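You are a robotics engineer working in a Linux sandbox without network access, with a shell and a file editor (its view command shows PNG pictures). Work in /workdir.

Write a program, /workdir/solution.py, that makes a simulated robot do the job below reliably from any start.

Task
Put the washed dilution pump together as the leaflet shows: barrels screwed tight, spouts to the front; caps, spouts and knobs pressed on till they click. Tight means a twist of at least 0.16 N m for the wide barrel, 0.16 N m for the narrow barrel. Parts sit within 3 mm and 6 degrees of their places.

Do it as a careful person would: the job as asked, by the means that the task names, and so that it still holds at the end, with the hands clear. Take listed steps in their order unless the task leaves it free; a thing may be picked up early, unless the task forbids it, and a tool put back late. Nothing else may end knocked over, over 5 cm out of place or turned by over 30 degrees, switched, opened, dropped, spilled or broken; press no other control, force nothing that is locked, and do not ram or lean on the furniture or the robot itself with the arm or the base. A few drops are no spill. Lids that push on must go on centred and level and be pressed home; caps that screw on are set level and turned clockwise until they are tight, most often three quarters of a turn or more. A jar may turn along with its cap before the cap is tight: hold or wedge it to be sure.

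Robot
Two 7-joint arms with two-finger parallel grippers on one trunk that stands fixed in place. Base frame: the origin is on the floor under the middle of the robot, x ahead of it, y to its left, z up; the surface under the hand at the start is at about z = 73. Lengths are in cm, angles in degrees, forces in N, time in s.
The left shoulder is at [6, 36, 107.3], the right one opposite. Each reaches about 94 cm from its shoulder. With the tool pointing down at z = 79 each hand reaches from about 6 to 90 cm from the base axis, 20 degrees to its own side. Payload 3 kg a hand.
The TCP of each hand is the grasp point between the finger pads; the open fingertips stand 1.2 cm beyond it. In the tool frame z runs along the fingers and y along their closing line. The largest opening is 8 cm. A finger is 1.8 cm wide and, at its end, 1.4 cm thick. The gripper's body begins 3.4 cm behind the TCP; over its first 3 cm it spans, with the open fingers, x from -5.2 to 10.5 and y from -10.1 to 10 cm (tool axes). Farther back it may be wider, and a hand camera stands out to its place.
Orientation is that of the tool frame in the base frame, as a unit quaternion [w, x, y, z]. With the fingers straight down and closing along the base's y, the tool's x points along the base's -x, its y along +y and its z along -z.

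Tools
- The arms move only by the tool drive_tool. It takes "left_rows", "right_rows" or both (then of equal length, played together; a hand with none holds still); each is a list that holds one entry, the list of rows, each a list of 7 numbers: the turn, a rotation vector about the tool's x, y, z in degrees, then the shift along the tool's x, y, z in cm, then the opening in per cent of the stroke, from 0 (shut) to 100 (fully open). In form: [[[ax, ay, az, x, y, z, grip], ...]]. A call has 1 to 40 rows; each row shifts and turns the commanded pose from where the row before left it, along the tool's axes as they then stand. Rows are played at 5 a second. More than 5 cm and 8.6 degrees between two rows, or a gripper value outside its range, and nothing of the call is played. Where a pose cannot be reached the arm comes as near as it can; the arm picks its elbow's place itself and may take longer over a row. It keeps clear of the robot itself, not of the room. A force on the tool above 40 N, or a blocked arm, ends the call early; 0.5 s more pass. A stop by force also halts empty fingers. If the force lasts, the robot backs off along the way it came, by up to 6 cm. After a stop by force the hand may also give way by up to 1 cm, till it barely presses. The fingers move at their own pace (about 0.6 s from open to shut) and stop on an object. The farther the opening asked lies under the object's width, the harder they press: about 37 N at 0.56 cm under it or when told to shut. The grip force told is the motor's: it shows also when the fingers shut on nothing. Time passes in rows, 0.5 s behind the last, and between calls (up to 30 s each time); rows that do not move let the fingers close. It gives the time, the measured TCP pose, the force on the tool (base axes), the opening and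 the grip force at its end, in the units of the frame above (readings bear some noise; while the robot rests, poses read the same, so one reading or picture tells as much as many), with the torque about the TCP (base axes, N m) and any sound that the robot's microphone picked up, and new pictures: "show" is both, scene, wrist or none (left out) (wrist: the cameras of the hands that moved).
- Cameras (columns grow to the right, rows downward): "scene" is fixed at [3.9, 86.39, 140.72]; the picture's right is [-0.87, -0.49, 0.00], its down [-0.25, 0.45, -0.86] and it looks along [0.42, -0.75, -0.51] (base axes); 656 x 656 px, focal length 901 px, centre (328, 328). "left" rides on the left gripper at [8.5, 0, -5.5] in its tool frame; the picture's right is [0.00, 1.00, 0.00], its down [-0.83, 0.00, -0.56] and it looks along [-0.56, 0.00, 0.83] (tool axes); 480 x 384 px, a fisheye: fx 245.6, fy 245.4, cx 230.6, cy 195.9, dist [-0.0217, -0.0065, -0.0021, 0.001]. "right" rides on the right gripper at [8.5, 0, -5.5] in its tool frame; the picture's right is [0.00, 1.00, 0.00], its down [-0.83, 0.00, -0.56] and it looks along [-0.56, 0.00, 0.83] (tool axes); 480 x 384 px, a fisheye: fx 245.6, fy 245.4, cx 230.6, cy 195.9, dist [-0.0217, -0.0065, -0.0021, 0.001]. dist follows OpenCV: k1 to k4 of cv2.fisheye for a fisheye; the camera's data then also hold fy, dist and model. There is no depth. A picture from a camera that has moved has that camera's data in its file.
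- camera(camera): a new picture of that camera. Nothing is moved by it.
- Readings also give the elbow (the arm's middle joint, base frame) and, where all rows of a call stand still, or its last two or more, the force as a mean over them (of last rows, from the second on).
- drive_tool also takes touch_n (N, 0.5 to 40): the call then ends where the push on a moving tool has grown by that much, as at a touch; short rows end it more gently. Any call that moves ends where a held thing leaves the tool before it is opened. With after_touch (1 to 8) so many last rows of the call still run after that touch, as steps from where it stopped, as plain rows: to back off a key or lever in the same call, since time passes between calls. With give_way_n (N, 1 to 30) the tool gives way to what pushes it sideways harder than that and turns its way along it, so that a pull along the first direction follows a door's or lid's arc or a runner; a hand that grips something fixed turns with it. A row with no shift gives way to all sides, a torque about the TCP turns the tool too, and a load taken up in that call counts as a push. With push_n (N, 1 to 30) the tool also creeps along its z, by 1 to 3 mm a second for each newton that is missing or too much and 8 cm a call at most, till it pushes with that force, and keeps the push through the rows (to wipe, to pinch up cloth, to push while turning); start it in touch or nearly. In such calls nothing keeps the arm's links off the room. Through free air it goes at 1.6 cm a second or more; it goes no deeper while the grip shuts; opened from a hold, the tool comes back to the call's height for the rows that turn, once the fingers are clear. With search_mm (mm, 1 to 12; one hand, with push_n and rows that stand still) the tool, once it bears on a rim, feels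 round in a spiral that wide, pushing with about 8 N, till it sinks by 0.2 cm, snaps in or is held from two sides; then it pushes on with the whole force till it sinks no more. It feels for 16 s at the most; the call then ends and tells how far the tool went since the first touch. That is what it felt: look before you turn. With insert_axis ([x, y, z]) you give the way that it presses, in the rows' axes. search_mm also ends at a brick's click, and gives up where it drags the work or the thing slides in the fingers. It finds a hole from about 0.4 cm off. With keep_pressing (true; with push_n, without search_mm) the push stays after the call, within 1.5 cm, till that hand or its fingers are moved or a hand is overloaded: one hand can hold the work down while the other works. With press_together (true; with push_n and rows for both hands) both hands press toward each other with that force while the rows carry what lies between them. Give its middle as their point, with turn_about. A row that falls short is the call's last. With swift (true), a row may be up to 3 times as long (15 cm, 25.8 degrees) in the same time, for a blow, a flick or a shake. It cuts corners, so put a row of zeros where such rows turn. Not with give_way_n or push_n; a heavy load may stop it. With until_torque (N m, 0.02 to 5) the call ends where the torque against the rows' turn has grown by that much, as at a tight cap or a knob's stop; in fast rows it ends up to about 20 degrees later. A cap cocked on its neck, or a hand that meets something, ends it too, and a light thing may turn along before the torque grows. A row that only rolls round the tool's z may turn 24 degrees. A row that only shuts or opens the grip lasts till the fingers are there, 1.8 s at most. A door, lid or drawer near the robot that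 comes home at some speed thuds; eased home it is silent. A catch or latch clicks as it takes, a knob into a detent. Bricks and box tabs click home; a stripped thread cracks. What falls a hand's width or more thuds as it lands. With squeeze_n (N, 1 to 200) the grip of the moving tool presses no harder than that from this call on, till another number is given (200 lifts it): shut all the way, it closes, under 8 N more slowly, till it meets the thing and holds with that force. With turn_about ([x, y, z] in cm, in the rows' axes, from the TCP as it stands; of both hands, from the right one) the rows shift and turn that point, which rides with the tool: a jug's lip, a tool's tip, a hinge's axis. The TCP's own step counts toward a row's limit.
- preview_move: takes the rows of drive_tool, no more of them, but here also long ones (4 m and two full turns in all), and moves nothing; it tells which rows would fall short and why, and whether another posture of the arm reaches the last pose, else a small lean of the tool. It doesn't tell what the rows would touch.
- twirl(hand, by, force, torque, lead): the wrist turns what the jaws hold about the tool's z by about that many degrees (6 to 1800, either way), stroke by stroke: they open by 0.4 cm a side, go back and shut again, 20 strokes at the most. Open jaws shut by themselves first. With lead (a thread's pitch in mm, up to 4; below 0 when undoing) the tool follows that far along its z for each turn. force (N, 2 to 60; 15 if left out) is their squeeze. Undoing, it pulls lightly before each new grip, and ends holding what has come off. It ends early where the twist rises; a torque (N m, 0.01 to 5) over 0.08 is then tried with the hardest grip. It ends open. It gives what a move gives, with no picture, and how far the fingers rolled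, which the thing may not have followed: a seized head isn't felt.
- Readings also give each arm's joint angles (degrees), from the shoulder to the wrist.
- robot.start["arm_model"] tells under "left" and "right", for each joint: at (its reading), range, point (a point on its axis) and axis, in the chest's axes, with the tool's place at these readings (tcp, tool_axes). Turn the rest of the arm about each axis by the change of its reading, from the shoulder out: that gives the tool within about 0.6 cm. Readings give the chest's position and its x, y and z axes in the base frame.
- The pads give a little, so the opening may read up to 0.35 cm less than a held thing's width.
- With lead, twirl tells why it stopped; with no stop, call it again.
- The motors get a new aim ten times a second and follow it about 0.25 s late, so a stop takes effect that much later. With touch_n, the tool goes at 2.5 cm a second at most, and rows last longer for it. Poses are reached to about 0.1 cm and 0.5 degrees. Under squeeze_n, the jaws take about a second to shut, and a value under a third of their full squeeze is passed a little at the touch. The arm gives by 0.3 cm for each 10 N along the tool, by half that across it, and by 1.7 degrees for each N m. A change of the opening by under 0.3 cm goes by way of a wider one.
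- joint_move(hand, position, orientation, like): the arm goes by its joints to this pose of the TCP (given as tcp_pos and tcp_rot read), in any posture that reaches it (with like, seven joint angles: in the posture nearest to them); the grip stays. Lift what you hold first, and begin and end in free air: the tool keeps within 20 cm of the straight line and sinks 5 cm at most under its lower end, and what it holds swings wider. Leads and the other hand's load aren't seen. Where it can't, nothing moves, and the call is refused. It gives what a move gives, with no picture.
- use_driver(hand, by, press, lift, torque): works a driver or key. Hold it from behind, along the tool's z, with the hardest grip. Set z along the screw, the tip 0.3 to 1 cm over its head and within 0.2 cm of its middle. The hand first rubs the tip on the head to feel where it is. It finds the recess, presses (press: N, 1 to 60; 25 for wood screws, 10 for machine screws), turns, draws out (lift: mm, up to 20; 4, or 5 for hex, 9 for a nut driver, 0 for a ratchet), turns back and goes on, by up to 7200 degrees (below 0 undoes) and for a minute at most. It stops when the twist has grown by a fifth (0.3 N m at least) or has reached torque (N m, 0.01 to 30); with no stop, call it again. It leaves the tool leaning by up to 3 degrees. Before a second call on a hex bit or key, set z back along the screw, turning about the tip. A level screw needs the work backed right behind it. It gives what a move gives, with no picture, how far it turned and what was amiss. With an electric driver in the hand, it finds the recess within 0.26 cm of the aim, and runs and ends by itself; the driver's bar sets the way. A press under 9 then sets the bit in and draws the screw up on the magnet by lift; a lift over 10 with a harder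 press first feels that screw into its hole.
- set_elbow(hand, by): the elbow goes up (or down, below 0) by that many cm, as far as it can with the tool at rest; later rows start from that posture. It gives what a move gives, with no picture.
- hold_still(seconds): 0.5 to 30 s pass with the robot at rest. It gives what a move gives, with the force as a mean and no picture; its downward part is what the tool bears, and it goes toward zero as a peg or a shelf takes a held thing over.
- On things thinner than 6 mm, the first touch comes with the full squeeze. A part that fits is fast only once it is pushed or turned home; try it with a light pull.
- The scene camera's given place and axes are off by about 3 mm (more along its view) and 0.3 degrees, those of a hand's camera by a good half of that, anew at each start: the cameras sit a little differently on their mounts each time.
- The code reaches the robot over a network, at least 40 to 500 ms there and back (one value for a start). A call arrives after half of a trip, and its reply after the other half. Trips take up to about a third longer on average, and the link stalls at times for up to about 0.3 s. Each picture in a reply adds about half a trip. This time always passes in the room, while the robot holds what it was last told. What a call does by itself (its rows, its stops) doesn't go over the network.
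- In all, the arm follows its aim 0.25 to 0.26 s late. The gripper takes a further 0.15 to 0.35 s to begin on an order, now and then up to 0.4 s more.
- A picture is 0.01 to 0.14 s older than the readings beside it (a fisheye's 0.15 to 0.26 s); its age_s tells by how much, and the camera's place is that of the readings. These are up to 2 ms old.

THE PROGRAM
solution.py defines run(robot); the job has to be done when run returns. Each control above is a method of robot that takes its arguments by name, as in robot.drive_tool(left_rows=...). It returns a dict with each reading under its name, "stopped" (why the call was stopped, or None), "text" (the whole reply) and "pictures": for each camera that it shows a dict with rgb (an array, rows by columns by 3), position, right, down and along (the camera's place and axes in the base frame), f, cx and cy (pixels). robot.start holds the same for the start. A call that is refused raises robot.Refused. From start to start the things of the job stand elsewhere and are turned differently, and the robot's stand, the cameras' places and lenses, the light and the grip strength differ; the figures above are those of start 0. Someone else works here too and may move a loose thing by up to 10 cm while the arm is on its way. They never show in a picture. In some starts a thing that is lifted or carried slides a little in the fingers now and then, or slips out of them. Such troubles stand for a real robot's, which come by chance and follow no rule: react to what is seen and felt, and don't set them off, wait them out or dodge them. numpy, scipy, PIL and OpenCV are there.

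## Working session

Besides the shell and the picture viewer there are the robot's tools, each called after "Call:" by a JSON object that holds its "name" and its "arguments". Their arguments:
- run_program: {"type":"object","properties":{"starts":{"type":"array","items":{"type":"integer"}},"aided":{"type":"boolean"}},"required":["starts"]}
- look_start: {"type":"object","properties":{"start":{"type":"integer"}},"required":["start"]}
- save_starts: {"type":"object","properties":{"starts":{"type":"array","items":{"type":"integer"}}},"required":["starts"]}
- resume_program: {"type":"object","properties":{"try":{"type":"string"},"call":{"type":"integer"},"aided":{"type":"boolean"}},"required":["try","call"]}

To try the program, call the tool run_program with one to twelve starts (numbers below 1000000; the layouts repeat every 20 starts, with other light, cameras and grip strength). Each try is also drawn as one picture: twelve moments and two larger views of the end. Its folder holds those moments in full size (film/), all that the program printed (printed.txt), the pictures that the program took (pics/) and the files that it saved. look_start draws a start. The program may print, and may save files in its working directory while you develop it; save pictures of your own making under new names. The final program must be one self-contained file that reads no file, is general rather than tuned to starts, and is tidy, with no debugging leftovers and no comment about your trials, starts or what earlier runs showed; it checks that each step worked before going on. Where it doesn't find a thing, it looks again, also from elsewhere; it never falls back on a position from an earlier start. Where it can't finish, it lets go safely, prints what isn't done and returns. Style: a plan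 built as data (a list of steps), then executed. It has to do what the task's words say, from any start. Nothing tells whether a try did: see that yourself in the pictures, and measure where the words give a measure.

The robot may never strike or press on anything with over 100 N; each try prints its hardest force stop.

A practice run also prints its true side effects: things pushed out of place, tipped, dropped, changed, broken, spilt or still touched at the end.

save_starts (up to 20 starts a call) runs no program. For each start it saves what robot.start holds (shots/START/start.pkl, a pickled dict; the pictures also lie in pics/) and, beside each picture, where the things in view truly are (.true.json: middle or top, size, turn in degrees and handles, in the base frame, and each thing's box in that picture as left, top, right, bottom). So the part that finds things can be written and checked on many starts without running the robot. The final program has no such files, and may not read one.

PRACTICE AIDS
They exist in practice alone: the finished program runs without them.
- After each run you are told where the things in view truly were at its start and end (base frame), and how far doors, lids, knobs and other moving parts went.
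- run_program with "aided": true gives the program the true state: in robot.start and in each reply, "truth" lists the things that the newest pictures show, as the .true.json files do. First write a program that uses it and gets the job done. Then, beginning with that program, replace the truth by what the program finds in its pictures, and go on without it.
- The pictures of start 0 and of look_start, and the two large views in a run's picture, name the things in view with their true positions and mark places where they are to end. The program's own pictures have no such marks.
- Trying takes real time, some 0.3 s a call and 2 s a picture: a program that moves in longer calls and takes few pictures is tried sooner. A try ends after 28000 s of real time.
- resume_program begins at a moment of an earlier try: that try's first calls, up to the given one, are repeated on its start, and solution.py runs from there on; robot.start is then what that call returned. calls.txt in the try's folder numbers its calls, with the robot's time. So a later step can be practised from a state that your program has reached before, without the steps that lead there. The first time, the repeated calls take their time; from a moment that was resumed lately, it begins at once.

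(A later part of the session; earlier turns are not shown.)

Call:
{"name": "run_program", "arguments": {"starts": [300,301,302,303,305,306,307,309]}}

```text
start 300: the program ran to its end; ended at 1223 s after 387 calls; force stops 0; side effects: none; picture: runs/029_start300/film.png
truly, at the start (base frame, cm): large valve ball middle [28.8, 16.4, 73.9], turned -174.0 degrees; blue valve cage middle [41.3, 9.0, 74.3], turned 38.0 degrees; wide plunger middle [34.2, 4.6, 77.7], turned -109.0 degrees; small valve ball middle [65.4, -14.4, 74.4], turned 41.0 degrees; orange valve cage middle [77.5, 8.5, 74.3], turned -55.0 degrees; narrow plunger middle [67.7, -18.0, 78.5], turned 176.0 degrees; handle bar middle [71.7, -24.3, 75.2], turned 176.0 degrees; wide barrel middle [59.5, 14.8, 78.0], turned -106.0 degrees; blue barrel cap middle [70.0, 16.5, 73.6], turned -97.0 degrees; spout middle [60.0, 26.3, 77.2], turned 180.0 degrees; red knob middle [55.2, 41.9, 73.9], turned 101.0 degrees; narrow barrel middle [76.2, -18.6, 78.0], turned 176.0 degrees; orange barrel cap middle [69.8, 1.2, 74.4], turned 45.0 degrees; spout middle [77.8, -10.1, 77.2], turned 176.0 degrees; red knob middle [69.0, -5.1, 74.7], turned 109.0 degrees; blue spray button middle [52.0, 45.0, 83.7], slid to -0.0 (shut 0.0, open 0.5)
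truly, at the end (base frame, cm): blue valve cage middle [54.7, -2.5, 79.3], turned -38.0 degrees; wide plunger middle [54.7, -2.5, 85.4], turned 146.0 degrees; orange valve cage middle [54.6, -11.6, 79.3], turned 92.0 degrees; narrow plunger middle [54.6, -11.6, 85.4], turned 178.0 degrees; handle bar middle [54.6, -7.0, 88.6], turned -90.0 degrees; wide barrel middle [54.7, -2.6, 82.3], turned 23.0 degrees; blue barrel cap middle [54.7, -2.6, 86.4], turned 172.0 degrees; spout middle [47.3, -2.5, 80.1], turned -90.0 degrees; red knob middle [54.6, -11.6, 90.0], turned -14.0 degrees; narrow barrel middle [54.6, -11.6, 82.3], turned -128.0 degrees; orange barrel cap middle [54.6, -11.6, 86.4], turned 180.0 degrees; spout middle [47.3, -11.5, 80.1], turned -90.0 degrees; red knob middle [54.7, -2.5, 90.0], turned -126.0 degrees; white spray button middle [51.2, -35.5, 83.9], slid to -0.0 (shut 0.0, open 0.5); white spray head middle [51.2, -35.5, 80.7], turned 70.0 degrees; pink spray button middle [58.2, -38.2, 83.7], slid to -0.0 (shut 0.0, open 0.5)
truly, parts that move: blue spray button slides from 0 (shut) to 5 (open) mm: -0 at the start, -0 to -0 on the way, -0 at the end; white spray button slides from 0 (shut) to 5 (open) mm: -0 at the start, -0 to -0 on the way, -0 at the end; flip lid of the solution bottle turns from 0 (shut) to 150 (open) degrees: -0 at the start, -0 to -0 on the way, -0 at the end; green spray button slides from 0 (shut) to 5 (open) mm: -0 at the start, -0 to -0 on the way, -0 at the end; purple spray button slides from 0 (shut) to 5 (open) mm: -0 at the start, -0 to -0 on the way, -0 at the end; pink spray button slides from 0 (shut) to 5 (open) mm: -0 at the start, -0 to -0 on the way, -0 at the end
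large ball: in place
small ball: in place
blue cage: in place
  the orange cage has been moved
orange cage: in place
wide barrel: in place
narrow barrel: in place
wide plunger: in place
narrow plunger: in place
blue cap: in place
orange cap: in place
spout: in place
spout: in place
handle bar: in place
knob: in place
knob: in place
the pump is put together

start 301: the program ran to its end; ended at 1177 s after 382 calls; force stops 0; side effects: none; picture: runs/029_start301/film.png
truly, at the start (base frame, cm): large valve ball middle [31.8, 33.5, 73.9], turned -68.0 degrees; blue valve cage middle [56.8, 11.9, 75.1], turned 167.0 degrees; wide plunger middle [46.9, 21.5, 78.5], turned 138.0 degrees; small valve ball middle [81.4, -0.7, 74.4], turned 130.0 degrees; orange valve cage middle [73.8, -10.6, 75.1], turned -73.0 degrees; narrow plunger middle [68.5, -17.1, 78.5], turned -179.0 degrees; handle bar middle [73.1, -23.0, 75.2], turned -179.0 degrees; wide barrel middle [61.8, 18.2, 78.0], turned -98.0 degrees; blue barrel cap middle [71.8, 10.1, 73.6], turned 87.0 degrees; spout middle [60.0, 26.3, 77.2], turned -180.0 degrees; red knob middle [53.5, 42.7, 73.9], turned -156.0 degrees; narrow barrel middle [77.0, -16.9, 78.0], turned -179.0 degrees; orange barrel cap middle [75.1, -30.8, 73.6], turned 61.0 degrees; spout middle [77.8, -8.3, 77.2], turned -179.0 degrees; red knob middle [80.8, 9.7, 73.9], turned 99.0 degrees; white spray button middle [51.3, -35.5, 83.9], slid to -0.0 (shut 0.0, open 0.5)
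truly, at the end (base frame, cm): blue valve cage middle [54.6, -2.5, 79.3], turned -114.0 degrees; wide plunger middle [54.6, -2.5, 85.4], turned -133.0 degrees; orange valve cage middle [54.6, -11.5, 79.3], turned 97.0 degrees; narrow plunger middle [54.6, -11.5, 85.4], turned -71.0 degrees; handle bar middle [54.6, -7.0, 88.6], turned 90.0 degrees; wide barrel middle [54.6, -2.5, 82.3], turned -98.0 degrees; blue barrel cap middle [54.6, -2.5, 86.4], turned -4.0 degrees; spout middle [47.3, -2.5, 80.1], turned -89.0 degrees; red knob middle [54.6, -11.5, 90.0], turned -178.0 degrees; narrow barrel middle [54.6, -11.5, 82.3], turned 137.0 degrees; orange barrel cap middle [54.6, -11.5, 86.4], turned -14.0 degrees; spout middle [47.3, -11.5, 80.1], turned -89.0 degrees; red knob middle [54.6, -2.5, 90.0], turned 34.0 degrees; white spray button middle [51.3, -35.5, 83.9], slid to -0.0 (shut 0.0, open 0.5); white spray head middle [51.3, -35.5, 80.7], turned 70.0 degrees; pink spray button middle [58.2, -38.1, 83.7], slid to -0.0 (shut 0.0, open 0.5)
truly, parts that move: white spray button slides from 0 (shut) to 5 (open) mm: -0 at the start, -0 to -0 on the way, -0 at the end; blue spray button slides from 0 (shut) to 5 (open) mm: -0 at the start, -0 to -0 on the way, -0 at the end; flip lid of the solution bottle turns from 0 (shut) to 150 (open) degrees: -0 at the start, -0 to -0 on the way, -0 at the end; green spray button slides from 0 (shut) to 5 (open) mm: -0 at the start, -0 to -0 on the way, -0 at the end; purple spray button slides from 0 (shut) to 5 (open) mm: -0 at the start, -0 to -0 on the way, -0 at the end; dip tube of the white head turns from -32 (shut) to 32 (open) degrees: -0.1 at the start, -0.1 to -0.1 on the way, -0.1 at the end; pink spray button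 slides from 0 (shut) to 5 (open) mm: -0 at the start, -0 to -0 on the way, -0 at the end
large ball: in place
small ball: in place
blue cage: in place
orange cage: in place
wide barrel: in place
narrow barrel: in place
wide plunger: in place
narrow plunger: in place
blue cap: in place
orange cap: in place
spout: in place
spout: in place
handle bar: in place
knob: in place
knob: in place
the pump is put together

start 302: the program ran to its end; ended at 995 s after 330 calls; force stops 0; side effects: none; picture: runs/029_start302/film.png
truly, at the start (base frame, cm): large valve ball middle [62.6, 17.2, 74.7], turned 125.0 degrees; blue valve cage middle [75.7, 13.9, 74.3], turned -31.0 degrees; wide plunger middle [48.7, 21.8, 78.0], turned -20.0 degrees; small valve ball middle [67.5, 9.6, 73.6], turned -168.0 degrees; orange valve cage middle [73.4, 22.7, 74.3], turned 80.0 degrees; narrow plunger middle [73.0, -13.8, 78.5], turned -180.0 degrees; handle bar middle [77.5, -19.8, 75.2], turned -180.0 degrees; wide barrel middle [64.0, 22.7, 78.0], turned 180.0 degrees; blue barrel cap middle [45.4, 40.7, 73.6], turned -37.0 degrees; spout middle [65.0, 31.3, 77.2], turned -180.0 degrees; red knob middle [46.6, 28.6, 73.9], turned 36.0 degrees; narrow barrel middle [81.5, -13.8, 78.0], turned -180.0 degrees; orange barrel cap middle [59.6, -23.5, 73.6], turned 134.0 degrees; spout middle [82.5, -5.2, 77.2], turned -180.0 degrees; red knob middle [74.5, -9.0, 74.7], turned -9.0 degrees; white spray button middle [56.3, -30.5, 83.9], slid to -0.0 (shut 0.0, open 0.5)
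truly, at the end (base frame, cm): blue valve cage middle [59.7, 2.5, 79.3], turned 151.0 degrees; wide plunger middle [59.6, 2.5, 85.4], turned 78.0 degrees; orange valve cage middle [59.6, -6.5, 79.3], turned 176.0 degrees; narrow plunger middle [59.6, -6.5, 85.4], turned -90.0 degrees; handle bar middle [59.6, -2.0, 88.6], turned 90.0 degrees; wide barrel middle [59.6, 2.5, 82.3], turned -119.0 degrees; blue barrel cap middle [59.6, 2.5, 86.4], turned 1.0 degrees; spout middle [52.3, 2.5, 80.1], turned -89.0 degrees; red knob middle [59.6, -6.5, 90.0], turned -12.0 degrees; narrow barrel middle [59.6, -6.5, 82.3], turned 133.0 degrees; orange barrel cap middle [59.6, -6.5, 86.4], turned 18.0 degrees; spout middle [52.3, -6.5, 80.1], turned -91.0 degrees; red knob middle [59.6, 2.4, 90.0], turned 130.0 degrees; white spray button middle [56.3, -30.5, 83.9], slid to -0.0 (shut 0.0, open 0.5); white spray head middle [56.3, -30.5, 80.7], turned 70.0 degrees; pink spray button middle [63.2, -33.1, 83.7], slid to -0.0 (shut 0.0, open 0.5)
truly, parts that move: white spray button slides from 0 (shut) to 5 (open) mm: -0 at the start, -0 to -0 on the way, -0 at the end; blue spray button slides from 0 (shut) to 5 (open) mm: -0 at the start, -0 to -0 on the way, -0 at the end; pink spray button slides from 0 (shut) to 5 (open) mm: -0 at the start, -0 to -0 on the way, -0 at the end; green spray button slides from 0 (shut) to 5 (open) mm: -0 at the start, -0 to -0 on the way, -0 at the end; flip lid of the solution bottle turns from 0 (shut) to 150 (open) degrees: -0 at the start, -0 to -0 on the way, -0 at the end; dip tube of the white head turns from -32 (shut) to 32 (open) degrees: -0.1 at the start, -0.1 to -0.1 on the way, -0.1 at the end; purple spray button slides from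 0 (shut) to 5 (open) mm: -0 at the start, -0 to -0 on the way, -0 at the end
large ball: in place
small ball: in place
blue cage: in place
orange cage: in place
wide barrel: in place
narrow barrel: in place
wide plunger: in place
narrow plunger: in place
blue cap: in place
orange cap: in place
spout: in place
spout: in place
handle bar: in place
knob: in place
knob: in place
the pump is put together

start 303: the program ran to its end; ended at 2094 s after 498 calls; force stops 0; side effects: none; picture: runs/029_start303/film.png
truly, at the start (base frame, cm): large valve ball middle [39.7, 11.3, 73.9], turned 3.0 degrees; blue valve cage middle [56.4, 36.5, 75.1], turned 101.0 degrees; wide plunger middle [41.0, 20.7, 77.7], turned -150.0 degrees; small valve ball middle [72.0, -2.1, 73.6], turned 43.0 degrees; orange valve cage middle [81.5, 5.4, 74.3], turned 79.0 degrees; narrow plunger middle [78.0, -18.8, 78.5], turned 180.0 degrees; handle bar middle [82.5, -24.8, 75.2], turned 180.0 degrees; wide barrel middle [71.2, 12.8, 78.0], turned -49.0 degrees; blue barrel cap middle [61.4, 8.4, 74.4], turned 88.0 degrees; spout middle [68.8, 24.9, 77.2], turned 180.0 degrees; red knob middle [56.2, 11.7, 74.7], turned -4.0 degrees; narrow barrel middle [86.5, -18.8, 78.0], turned 180.0 degrees; orange barrel cap middle [80.2, -31.3, 73.6], turned 171.0 degrees; spout middle [87.5, -10.2, 77.2], turned 180.0 degrees; red knob middle [81.8, -4.8, 74.7], turned 104.0 degrees; white spray button middle [61.2, -35.5, 83.9], slid to -0.0 (shut 0.0, open 0.5)
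truly, at the end (base frame, cm): wide plunger middle [64.6, -2.6, 85.4], turned -55.0 degrees; orange valve cage middle [64.6, -11.6, 79.3], turned -4.0 degrees; narrow plunger middle [64.6, -11.5, 85.4], turned -174.0 degrees; handle bar middle [82.5, -24.8, 75.2], turned 180.0 degrees; wide barrel middle [64.6, -2.5, 82.3], turned -115.0 degrees; blue barrel cap middle [64.6, -2.5, 86.4], turned -24.0 degrees; spout middle [57.3, -2.6, 80.1], turned -89.0 degrees; red knob middle [56.2, 11.7, 74.7], turned -4.0 degrees; narrow barrel middle [64.6, -11.5, 82.3], turned 145.0 degrees; orange barrel cap middle [64.6, -11.5, 86.4], turned 94.0 degrees; spout middle [91.7, -7.9, 74.1], turned 4.0 degrees; red knob middle [81.8, -4.8, 74.7], turned 104.0 degrees; white spray button middle [61.2, -35.5, 83.9], slid to -0.0 (shut 0.0, open 0.5); white spray head middle [61.2, -35.5, 80.7], turned 70.0 degrees; pink spray button middle [68.2, -38.2, 83.7], slid to -0.0 (shut 0.0, open 0.5); blue spray button middle [62.0, 45.0, 83.7], slid to -0.0 (shut 0.0, open 0.5)
truly, parts that move: white spray button slides from 0 (shut) to 5 (open) mm: -0 at the start, -0 to -0 on the way, -0 at the end; blue spray button slides from 0 (shut) to 5 (open) mm: -0 at the start, -0 to -0 on the way, -0 at the end; green spray button slides from 0 (shut) to 5 (open) mm: -0 at the start, -0 to -0 on the way, -0 at the end; flip lid of the solution bottle turns from 0 (shut) to 150 (open) degrees: -0 at the start, -0 to -0 on the way, -0 at the end; purple spray button slides from 0 (shut) to 5 (open) mm: -0 at the start, -0 to -0 on the way, -0 at the end; pink spray button slides from 0 (shut) to 5 (open) mm: -0 at the start, -0 to -0 on the way, -0 at the end
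large ball: in place
small ball: in place
blue cage: in place
orange cage: in place
  the wide barrel slipped from the fingers
wide barrel: in place
narrow barrel: in place
wide plunger: in place
narrow plunger: in place
blue cap: in place
orange cap: in place
  the spout slipped from the fingers
  there is no room to take the spout
  there is no room to take the spout
  there is no room to take the spout
  there is no room to take the spout
  there is no room to take the spout
  there is no room to take the spout
  the spout is not where it was
spout: in place
  there is no room to take the spout
  there is no room to take the spout
  there is no room to take the spout
  there is no room to take the spout
  there is no room to take the spout
  there is no room to take the spout
  there is no room to take the spout
  there is no room to take the spout
  there is no room to take the spout
  the spout is not where it was
  there is no room to take the spout
  there is no room to take the spout
  there is no room to take the spout
  there is no room to take the spout
  there is no room to take the spout
not done: spout, handle bar, knob, knob

start 305: the program ran to its end; ended at 956 s after 313 calls; force stops 0; side effects: none; picture: runs/029_start305/film.png
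truly, at the start (base frame, cm): large valve ball middle [43.4, 11.6, 73.9], turned -93.0 degrees; blue valve cage middle [28.9, 31.1, 74.3], turned -89.0 degrees; wide plunger middle [70.7, 11.9, 77.7], turned -137.0 degrees; small valve ball middle [65.7, -13.6, 74.4], turned -114.0 degrees; orange valve cage middle [71.2, 1.3, 75.1], turned 57.0 degrees; narrow plunger middle [66.5, -18.8, 78.5], turned 177.0 degrees; handle bar middle [70.8, -25.0, 75.2], turned 177.0 degrees; wide barrel middle [59.6, 13.0, 78.0], turned 146.0 degrees; blue barrel cap middle [48.6, 28.4, 74.4], turned 171.0 degrees; spout middle [60.0, 26.3, 77.2], turned 180.0 degrees; red knob middle [51.8, 11.8, 74.7], turned -60.0 degrees; narrow barrel middle [75.0, -19.2, 78.0], turned 177.0 degrees; orange barrel cap middle [79.3, 6.3, 73.6], turned 123.0 degrees; spout middle [76.4, -10.7, 77.2], turned 177.0 degrees; red knob middle [72.4, -3.6, 74.7], turned 118.0 degrees; purple spray button middle [63.9, -37.3, 83.7], slid to -0.0 (shut 0.0, open 0.5)
truly, at the end (base frame, cm): blue valve cage middle [54.5, -2.5, 79.3], turned 116.0 degrees; wide plunger middle [54.6, -2.6, 85.4], turned 13.0 degrees; orange valve cage middle [54.6, -11.6, 79.3], turned 4.0 degrees; narrow plunger middle [54.6, -11.6, 85.4], turned -129.0 degrees; handle bar middle [54.5, -7.1, 88.6], turned -90.0 degrees; wide barrel middle [54.6, -2.5, 82.3], turned 92.0 degrees; blue barrel cap middle [54.6, -2.5, 86.4], turned 177.0 degrees; spout middle [47.2, -2.5, 80.1], turned -90.0 degrees; red knob middle [54.6, -2.6, 90.0], turned 79.0 degrees; narrow barrel middle [54.6, -11.5, 82.3], turned 65.0 degrees; orange barrel cap middle [54.6, -11.5, 86.4], turned -160.0 degrees; spout middle [47.2, -11.5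, 80.1], turned -90.0 degrees; red knob middle [54.6, -11.6, 90.0], turned 70.0 degrees; white spray button middle [51.2, -35.5, 83.9], slid to -0.0 (shut 0.0, open 0.5); white spray head middle [51.2, -35.5, 80.7], turned 70.0 degrees; pink spray button middle [58.2, -38.2, 83.7], slid to -0.0 (shut 0.0, open 0.5)
truly, parts that move: purple spray button slides from 0 (shut) to 5 (open) mm: -0 at the start, -0 to -0 on the way, -0 at the end; blue spray button slides from 0 (shut) to 5 (open) mm: -0 at the start, -0 to -0 on the way, -0 at the end; white spray button slides from 0 (shut) to 5 (open) mm: -0 at the start, -0 to -0 on the way, -0 at the end; flip lid of the solution bottle turns from 0 (shut) to 150 (open) degrees: -0 at the start, -0 to -0 on the way, -0 at the end; green spray button slides from 0 (shut) to 5 (open) mm: -0 at the start, -0 to -0 on the way, -0 at the end; pink spray button slides from 0 (shut) to 5 (open) mm: -0 at the start, -0 to -0 on the way, -0 at the end
large ball: in place
small ball: in place
blue cage: in place
orange cage: in place
wide barrel: in place
narrow barrel: in place
wide plunger: in place
narrow plunger: in place
blue cap: in place
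orange cap: in place
spout: in place
spout: in place
handle bar: in place
knob: in place
knob: in place
the pump is put together

start 306: the program ran to its end; ended at 953 s after 317 calls; force stops 0; side effects: none; picture: runs/029_start306/film.png
truly, at the start (base frame, cm): large valve ball middle [55.0, 18.9, 74.7], turned -160.0 degrees; blue valve cage middle [46.2, 22.1, 75.1], turned 160.0 degrees; wide plunger middle [59.7, 27.2, 78.5], turned 139.0 degrees; small valve ball middle [78.6, 6.5, 73.6], turned 50.0 degrees; orange valve cage middle [74.4, -23.3, 75.1], turned -15.0 degrees; narrow plunger middle [68.5, -27.6, 78.5], turned 178.0 degrees; handle bar middle [72.9, -33.7, 75.2], turned 178.0 degrees; wide barrel middle [59.7, 1.4, 78.0], turned -168.0 degrees; blue barrel cap middle [45.8, -0.1, 74.2], turned -68.0 degrees; spout middle [59.3, 16.8, 77.2], turned -178.0 degrees; red knob middle [67.2, 1.5, 73.9], turned -28.0 degrees; narrow barrel middle [77.0, -27.8, 78.0], turned 178.0 degrees; orange barrel cap middle [80.1, 0.3, 73.6], turned 46.0 degrees; spout middle [78.3, -19.2, 77.2], turned 178.0 degrees; red knob middle [73.0, -1.0, 73.9], turned -138.0 degrees; green spray button middle [63.0, 37.0, 83.9], slid to -0.0 (shut 0.0, open 0.5)
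truly, at the end (base frame, cm): blue valve cage middle [54.6, -12.5, 79.3], turned 4.0 degrees; wide plunger middle [54.6, -12.5, 85.4], turned -27.0 degrees; orange valve cage middle [54.6, -21.6, 79.3], turned -163.0 degrees; narrow plunger middle [54.6, -21.5, 85.4], turned -138.0 degrees; handle bar middle [54.6, -17.0, 88.6], turned 90.0 degrees; wide barrel middle [54.6, -12.5, 82.3], turned 111.0 degrees; blue barrel cap middle [54.6, -12.5, 86.4], turned -131.0 degrees; spout middle [47.2, -12.6, 80.1], turned -89.0 degrees; red knob middle [54.6, -21.5, 90.0], turned 21.0 degrees; narrow barrel middle [54.6, -21.5, 82.3], turned 27.0 degrees; orange barrel cap middle [54.6, -21.5, 86.4], turned -103.0 degrees; spout middle [47.2, -21.5, 80.1], turned -90.0 degrees; red knob middle [54.6, -12.5, 90.0], turned -27.0 degrees; blue spray button middle [52.0, 35.0, 83.7], slid to -0.0 (shut 0.0, open 0.5); blue spray head middle [52.0, 35.0, 80.5], turned 0.0 degrees; green spray button middle [63.0, 37.0, 83.9], slid to -0.0 (shut 0.0, open 0.5)
truly, parts that move: green spray button slides from 0 (shut) to 5 (open) mm: -0 at the start, -0 to -0 on the way, -0 at the end; blue spray button slides from 0 (shut) to 5 (open) mm: -0 at the start, -0 to -0 on the way, -0 at the end; white spray button slides from 0 (shut) to 5 (open) mm: -0 at the start, -0 to -0 on the way, -0 at the end; flip lid of the solution bottle turns from 0 (shut) to 150 (open) degrees: -0 at the start, -0 to -0 on the way, -0 at the end; purple spray button slides from 0 (shut) to 5 (open) mm: -0 at the start, -0 to -0 on the way, -0 at the end
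large ball: in place
small ball: in place
blue cage: in place
orange cage: in place
wide barrel: in place
narrow barrel: in place
wide plunger: in place
narrow plunger: in place
blue cap: in place
orange cap: in place
spout: in place
spout: in place
handle bar: in place
knob: in place
knob: in place
the pump is put together

start 307: the program ran to its end; ended at 1127 s after 310 calls; force stops 0; side effects: none; picture: runs/029_start307/film.png
truly, at the start (base frame, cm): large valve ball middle [46.7, 12.8, 73.9], turned -112.0 degrees; blue valve cage middle [31.5, 16.1, 74.3], turned -177.0 degrees; wide plunger middle [61.7, 27.4, 78.5], turned -178.0 degrees; orange valve cage middle [73.2, -13.8, 75.1], turned -40.0 degrees; narrow plunger middle [73.0, -23.8, 78.5], turned 180.0 degrees; handle bar middle [77.5, -29.8, 75.2], turned 180.0 degrees; wide barrel middle [66.7, 4.3, 78.0], turned 160.0 degrees; blue barrel cap middle [44.5, 34.5, 73.6], turned 151.0 degrees; spout middle [65.0, 21.3, 77.2], turned 180.0 degrees; red knob middle [66.0, 15.7, 74.7], turned 157.0 degrees; narrow barrel middle [81.5, -23.8, 78.0], turned 180.0 degrees; orange barrel cap middle [75.0, 0.1, 73.6], turned -155.0 degrees; spout middle [82.5, -15.2, 77.2], turned 180.0 degrees; red knob middle [80.7, -7.2, 74.7], turned -91.0 degrees; white spray button middle [56.2, -40.5, 83.9], slid to -0.0 (shut 0.0, open 0.5); white spray head middle [56.2, -40.5, 80.7], turned 70.0 degrees
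truly, at the end (base frame, cm): blue valve cage middle [59.6, -7.5, 79.3], turned 118.0 degrees; wide plunger middle [59.6, -7.6, 85.4], turned 161.0 degrees; orange valve cage middle [59.6, -16.5, 79.3], turned 85.0 degrees; narrow plunger middle [59.5, -16.5, 85.4], turned -154.0 degrees; handle bar middle [59.5, -12.1, 88.6], turned 90.0 degrees; wide barrel middle [59.6, -7.5, 82.3], turned 114.0 degrees; blue barrel cap middle [59.6, -7.5, 86.4], turned -125.0 degrees; spout middle [52.2, -16.5, 80.1], turned -90.0 degrees; red knob middle [59.5, -16.5, 90.0], turned -129.0 degrees; narrow barrel middle [59.6, -16.5, 82.3], turned -129.0 degrees; orange barrel cap middle [59.6, -16.5, 86.4], turned -18.0 degrees; spout middle [52.2, -7.5, 80.1], turned -90.0 degrees; red knob middle [59.6, -7.5, 90.0], turned -84.0 degrees; white spray button middle [56.2, -40.5, 83.9], slid to -0.0 (shut 0.0, open 0.5); blue spray button middle [57.0, 40.0, 83.7], slid to -0.0 (shut 0.0, open 0.5); white spray head middle [56.2, -40.5, 80.7], turned 70.0 degrees
truly, parts that move: white spray button slides from 0 (shut) to 5 (open) mm: -0 at the start, -0 to -0 on the way, -0 at the end; blue spray button slides from 0 (shut) to 5 (open) mm: -0 at the start, -0 to -0 on the way, -0 at the end; green spray button slides from 0 (shut) to 5 (open) mm: -0 at the start, -0 to -0 on the way, -0 at the end; flip lid of the solution bottle turns from 0 (shut) to 150 (open) degrees: -0 at the start, -0 to -0 on the way, -0 at the end; purple spray button slides from 0 (shut) to 5 (open) mm: -0 at the start, -0 to -0 on the way, -0 at the end; dip tube of the blue head turns from -32 (shut) to 32 (open) degrees: -0.1 at the start, -0.1 to -0.1 on the way, -0.1 at the end
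large ball: in place
small ball: in place
blue cage: in place
orange cage: in place
wide barrel: in place
narrow barrel: in place
wide plunger: in place
narrow plunger: in place
blue cap: in place
orange cap: in place
spout: in place
spout: in place
handle bar: in place
knob: in place
  the knob has been moved
knob: in place
the pump is put together

start 309: the program ran to its end; ended at 1278 s after 320 calls; force stops 0; side effects: none; picture: runs/029_start309/film.png
truly, at the start (base frame, cm): large valve ball middle [52.1, 9.3, 74.7], turned 67.0 degrees; blue valve cage middle [54.6, 28.9, 75.1], turned 64.0 degrees; wide plunger middle [63.7, 35.4, 78.5], turned 1.0 degrees; orange valve cage middle [66.2, 2.8, 75.1], turned -34.0 degrees; narrow plunger middle [67.5, -17.9, 78.5], turned 179.0 degrees; handle bar middle [71.9, -24.0, 75.2], turned 179.0 degrees; wide barrel middle [60.7, 13.8, 78.0], turned -73.0 degrees; blue barrel cap middle [79.0, 11.6, 73.6], turned 125.0 degrees; spout middle [60.0, 26.3, 77.2], turned 180.0 degrees; red knob middle [63.8, 30.5, 74.7], turned 177.0 degrees; narrow barrel middle [76.0, -18.0, 78.0], turned 179.0 degrees; orange barrel cap middle [71.9, -10.9, 74.4], turned 3.0 degrees; spout middle [77.2, -9.5, 77.2], turned 179.0 degrees; red knob middle [39.7, 0.3, 73.9], turned -47.0 degrees; white spray button middle [51.2, -35.5, 83.9], slid to -0.0 (shut 0.0, open 0.5); pink spray button middle [58.2, -38.2, 83.7], slid to -0.0 (shut 0.0, open 0.5)
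truly, at the end (base frame, cm): wide plunger middle [54.6, -2.6, 85.4], turned 53.0 degrees; orange valve cage middle [54.6, -11.5, 79.3], turned -154.0 degrees; narrow plunger middle [54.6, -11.5, 85.4], turned 127.0 degrees; handle bar middle [71.9, -24.0, 75.2], turned 179.0 degrees; wide barrel middle [54.6, -2.5, 82.3], turned 62.0 degrees; blue barrel cap middle [79.0, 11.6, 73.6], turned 125.0 degrees; spout middle [60.0, 26.3, 77.2], turned 180.0 degrees; red knob middle [63.8, 30.5, 74.7], turned 177.0 degrees; narrow barrel middle [54.6, -11.5, 82.3], turned 156.0 degrees; orange barrel cap middle [71.9, -10.9, 74.4], turned 3.0 degrees; spout middle [77.2, -9.4, 77.2], turned 179.0 degrees; red knob middle [39.7, 0.3, 73.9], turned -47.0 degrees; white spray button middle [51.2, -35.5, 83.9], slid to -0.0 (shut 0.0, open 0.5); white spray head middle [51.2, -35.5, 80.7], turned 70.0 degrees; pink spray button middle [58.2, -38.2, 83.7], slid to -0.0 (shut 0.0, open 0.5); pink spray head middle [58.2, -38.2, 80.5], turned -140.0 degrees
truly, parts that move: white spray button slides from 0 (shut) to 5 (open) mm: -0 at the start, -0 to -0 on the way, -0 at the end; pink spray button slides from 0 (shut) to 5 (open) mm: -0 at the start, -0 to -0 on the way, -0 at the end; blue spray button slides from 0 (shut) to 5 (open) mm: -0 at the start, -0 to -0 on the way, -0 at the end; flip lid of the solution bottle turns from 0 (shut) to 150 (open) degrees: -0 at the start, -0 to -0 on the way, -0 at the end; green spray button slides from 0 (shut) to 5 (open) mm: -0 at the start, -0 to -0 on the way, -0 at the end; purple spray button slides from 0 (shut) to 5 (open) mm: -0 at the start, -0 to -0 on the way, -0 at the end
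large ball: in place
small ball: in place
blue cage: in place
orange cage: in place
wide barrel: in place
narrow barrel: in place
wide plunger: in place
  the narrow plunger does not sit in its place
  the narrow plunger is not where it was
  the narrow plunger is not where it was
  the narrow plunger is not where it was
  the narrow plunger is nowhere to be seen
  the narrow plunger is not where it was
  the narrow plunger is not where it was
  the narrow plunger is nowhere to be seen
  the narrow plunger is not where it was
  the narrow plunger is not where it was
  the narrow plunger is nowhere to be seen
  the narrow plunger is not where it was
  the narrow plunger is not where it was
  the narrow plunger is nowhere to be seen
  the narrow plunger is nowhere to be seen
not done: narrow plunger, blue cap, orange cap, spout, spout, handle bar, knob, knob
```

```bash
cd /workdir; ls runs/029_start309 runs/029_start309/pics | head -20; ls runs/029_start309/pics | wc -l; cat runs/029_start309/pics/020_*.json; grep -n "" runs/029_start309/calls.txt | sed -n 150,200p | cut -c1-200
```

```text
runs/029_start309:
calls.txt
film
film.png
pics
printed.txt
solution.py

runs/029_start309/pics:
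000_left.json
000_left.png
000_right.json
000_right.png
000_scene.json
000_scene.png
002_left.json
002_left.png
002_right.json
002_right.png
003_left.json
322
150:150 560.4 s drive_tool
151:151 563.2 s drive_tool
152:152 568.7 s drive_tool
153:153 570.4 s drive_tool
154:154 573.7 s drive_tool
155:155 576.9 s joint_move
156:156 578.0 s drive_tool
157:157 582.2 s joint_move
158:158 585.5 s joint_move
159:159 586.7 s drive_tool
160:160 591.0 s joint_move
161:161 592.8 s drive_tool
162:162 597.2 s drive_tool
163:163 598.7 s drive_tool
164:164 601.1 s drive_tool
165:165 603.7 s joint_move
166:166 605.3 s drive_tool
167:167 606.4 s drive_tool
168:168 609.1 s drive_tool
169:169 610.7 s drive_tool
170:170 616.5 s drive_tool
171:171 618.0 s drive_tool
172:172 621.3 s drive_tool
173:173 623.4 s joint_move
174:174 624.5 s drive_tool
175:175 627.5 s joint_move
176:176 628.6 s drive_tool
177:177 631.3 s joint_move
178:178 632.4 s drive_tool
179:179 636.5 s joint_move
180:180 637.6 s drive_tool
181:181 650.4 s joint_move
182:182 651.5 s drive_tool
183:183 661.4 s joint_move
184:184 662.5 s drive_tool
185:185 676.9 s joint_move
186:186 678.0 s drive_tool
187:187 681.6 s joint_move
188:188 682.7 s drive_tool
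189:189 690.0 s joint_move
190:190 691.1 s drive_tool
191:191 699.7 s joint_move
192:192 700.8 s drive_tool
193:193 713.1 s joint_move
194:194 714.2 s drive_tool
195:195 717.8 s joint_move
196:196 718.9 s drive_tool
197:197 725.8 s joint_move
198:198 727.0 s drive_tool
199:199 734.8 s joint_move
200:200 735.9 s drive_toolcat: 'runs/029_start309/pics/020_*.json': No such file or directory
```

```bash
cd /workdir; ls runs/029_start309/pics/1[4-8]*.png | tr '\n' ' '; cat runs/029_start309/pics/172_*.json; echo; cat runs/029_start309/pics/002_left.json; cat mont.py; python3 - <<'P'
import cv2,numpy as np,glob
fs=[glob.glob(f'runs/029_start309/pics/{n}_*.png')[0] for n in (167,172,174,176,178,180)]
ims=[cv2.imread(f) for f in fs]
cv2.imwrite('v/a.png',np.vstack([np.hstack(ims[:3]),np.hstack(ims[3:])]))
P
```

```text
runs/029_start309/pics/144_left.png runs/029_start309/pics/147_right.png runs/029_start309/pics/149_right.png runs/029_start309/pics/152_right.png runs/029_start309/pics/159_right.png runs/029_start309/pics/169_right.png runs/029_start309/pics/173_left.png runs/029_start309/pics/175_left.png runs/029_start309/pics/177_left.png runs/029_start309/pics/185_left.png runs/029_start309/pics/189_left.png 
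{"position": [34.11, 37.79, 112.42], "right": [0.0023, 1.0, -0.0034], "down": [0.9431, -0.001, 0.3324], "along": [0.3324, -0.0039, -0.9431], "f": 245.6, "cx": 230.6, "cy": 195.9, "fy": 245.4, "dist": [-0.0217, -0.0065, -0.0021, 0.001], "model": "fisheye", "age_s": 0.21}import sys,cv2,numpy as np
def mont(ims,cols,scale=1,out='v/a.png'):
    ims=[cv2.resize(i,None,fx=scale,fy=scale,interpolation=cv2.INTER_CUBIC) for i in ims]
    h=max(i.shape[0] for i in ims);w=max(i.shape[1] for i in ims)
    rows=-(-len(ims)//cols); M=np.zeros((rows*h,cols*w,3),np.uint8)
    for k,i in enumerate(ims): M[k//cols*h:k//cols*h+i.shape[0],k%cols*w:k%cols*w+i.shape[1]]=i
    cv2.imwrite(out,M)
if __name__=='__main__':
    mont([cv2.imread(f) for f in sys.argv[3:]],int(sys.argv[1]),float(sys.argv[2]))cat: 'runs/029_start309/pics/172_*.json': No such file or directory
Traceback (most recent call last):
  File "<stdin>", line 2, in <module>
IndexError: list index out of range
```

View /workdir/v/a.png

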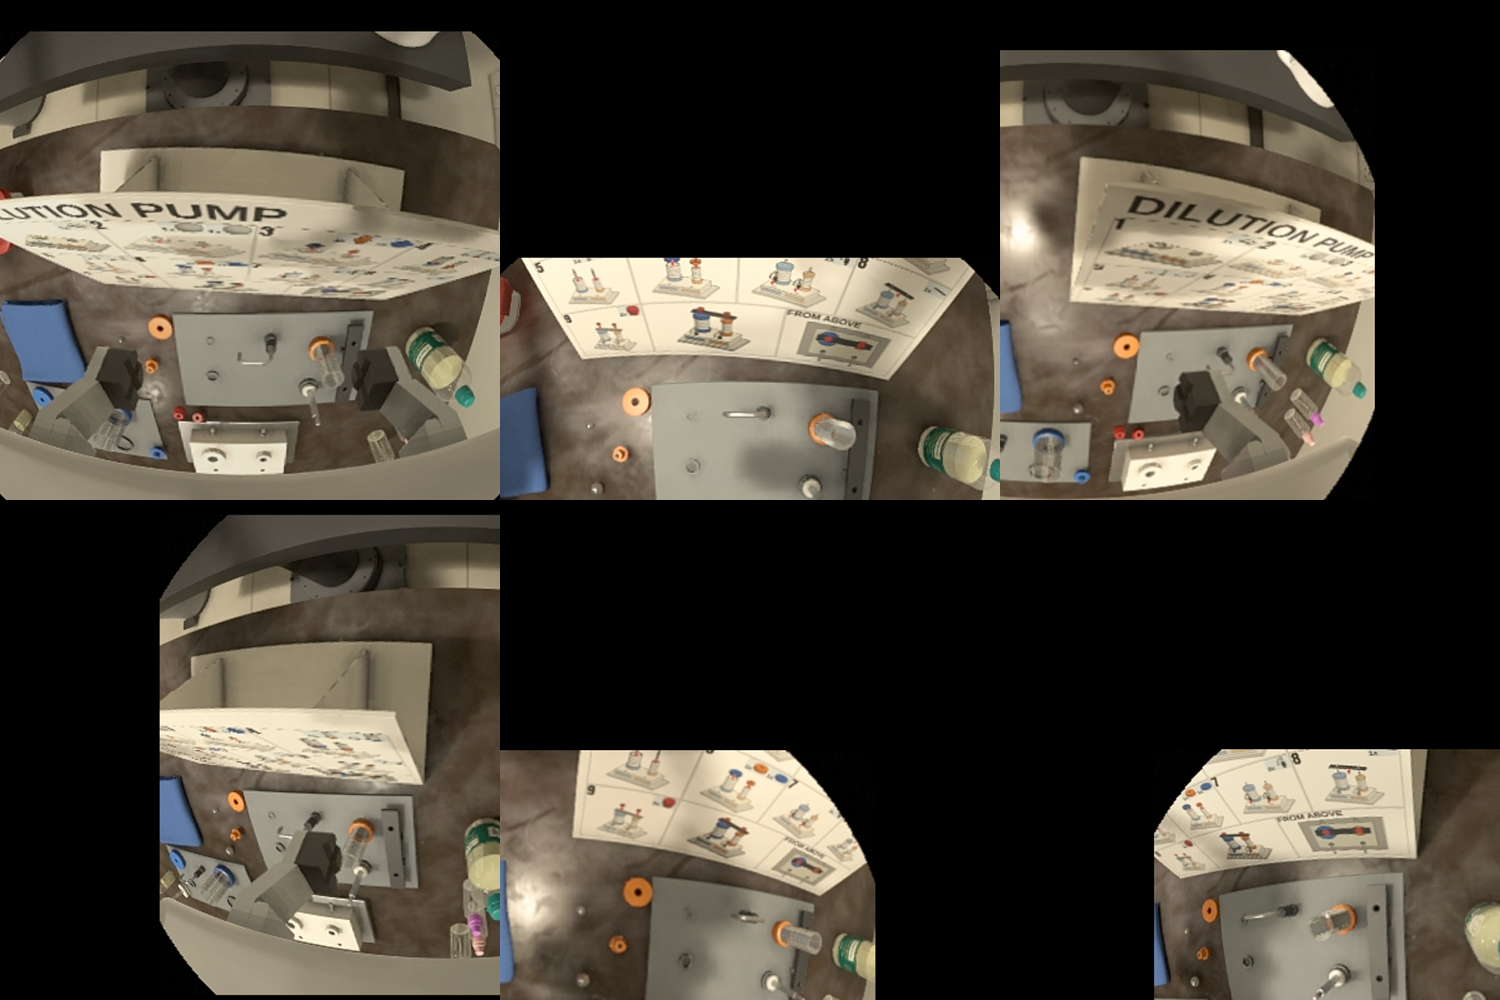

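```bash
cd /workdir; ls runs/029_start309/pics/*.png | xargs -n1 basename | sed 's/.png//; s/_left/l/; s/_right/r/' | tr '\n' ' '; cd runs/029_start309/pics; python3 ../../../mont.py 4 0.8 $(ls *.png | awk -F_ '$1>=128 && $1<=160' | head -12) 2>&1; cd /workdir; python3 mont.py 4 0.8 $(ls runs/029_start309/pics/*.png | sed -n 54,65p); ls runs/029_start309/pics/*.png | sed -n 54,65p
```

```text
000l 000r 000_scene 002l 002r 003l 003r 005l 005r 006l 006r 008l 008r 010l 010r 016r 019r 021r 026l 029l 031l 034l 037l 039l 047l 053l 056l 058l 063r 068r 075r 081r 083r 087l 089l 092l 099l 105l 107l 110l 112l 118l 122l 125l 127l 129l 136l 144l 147r 149r 152r 159r 169r 173l 175l 177l 185l 189l 191l 194r 197r 203r 208r 211r 213r 215r 217r 219r 222r 224r 226r 228r 231r 233r 235r 237r 239r 243l 243r 244l 244r 245l 245r 246l 246r 247l 247r 248l 248r 254r 256r 258r 262r 264r 266r 268r 270r 275l 275r 276l 276r 277l 277r 278l 278r 279l 279r 280l 280r 287r 289r 293r 295r 298r 300r 304r 308r 311l 311r 312l 312r 313l 313r 315l 315r 316l 316r 317l 317r 321r 323r 328r 332r 336r 340r 342r 345r 348l 348r 349l 349r 350l 350r 351l 351r 352l 352r 353l 353r 360l 360r 361l 361r 362l 362r 363l 363r 364l 364r 365l 365r runs/029_start309/pics/173_left.png
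runs/029_start309/pics/175_left.png
runs/029_start309/pics/177_left.png
runs/029_start309/pics/185_left.png
runs/029_start309/pics/189_left.png
runs/029_start309/pics/191_left.png
runs/029_start309/pics/194_right.png
runs/029_start309/pics/197_right.png
runs/029_start309/pics/203_right.png
runs/029_start309/pics/208_right.png
runs/029_start309/pics/211_right.png
runs/029_start309/pics/213_right.png
```

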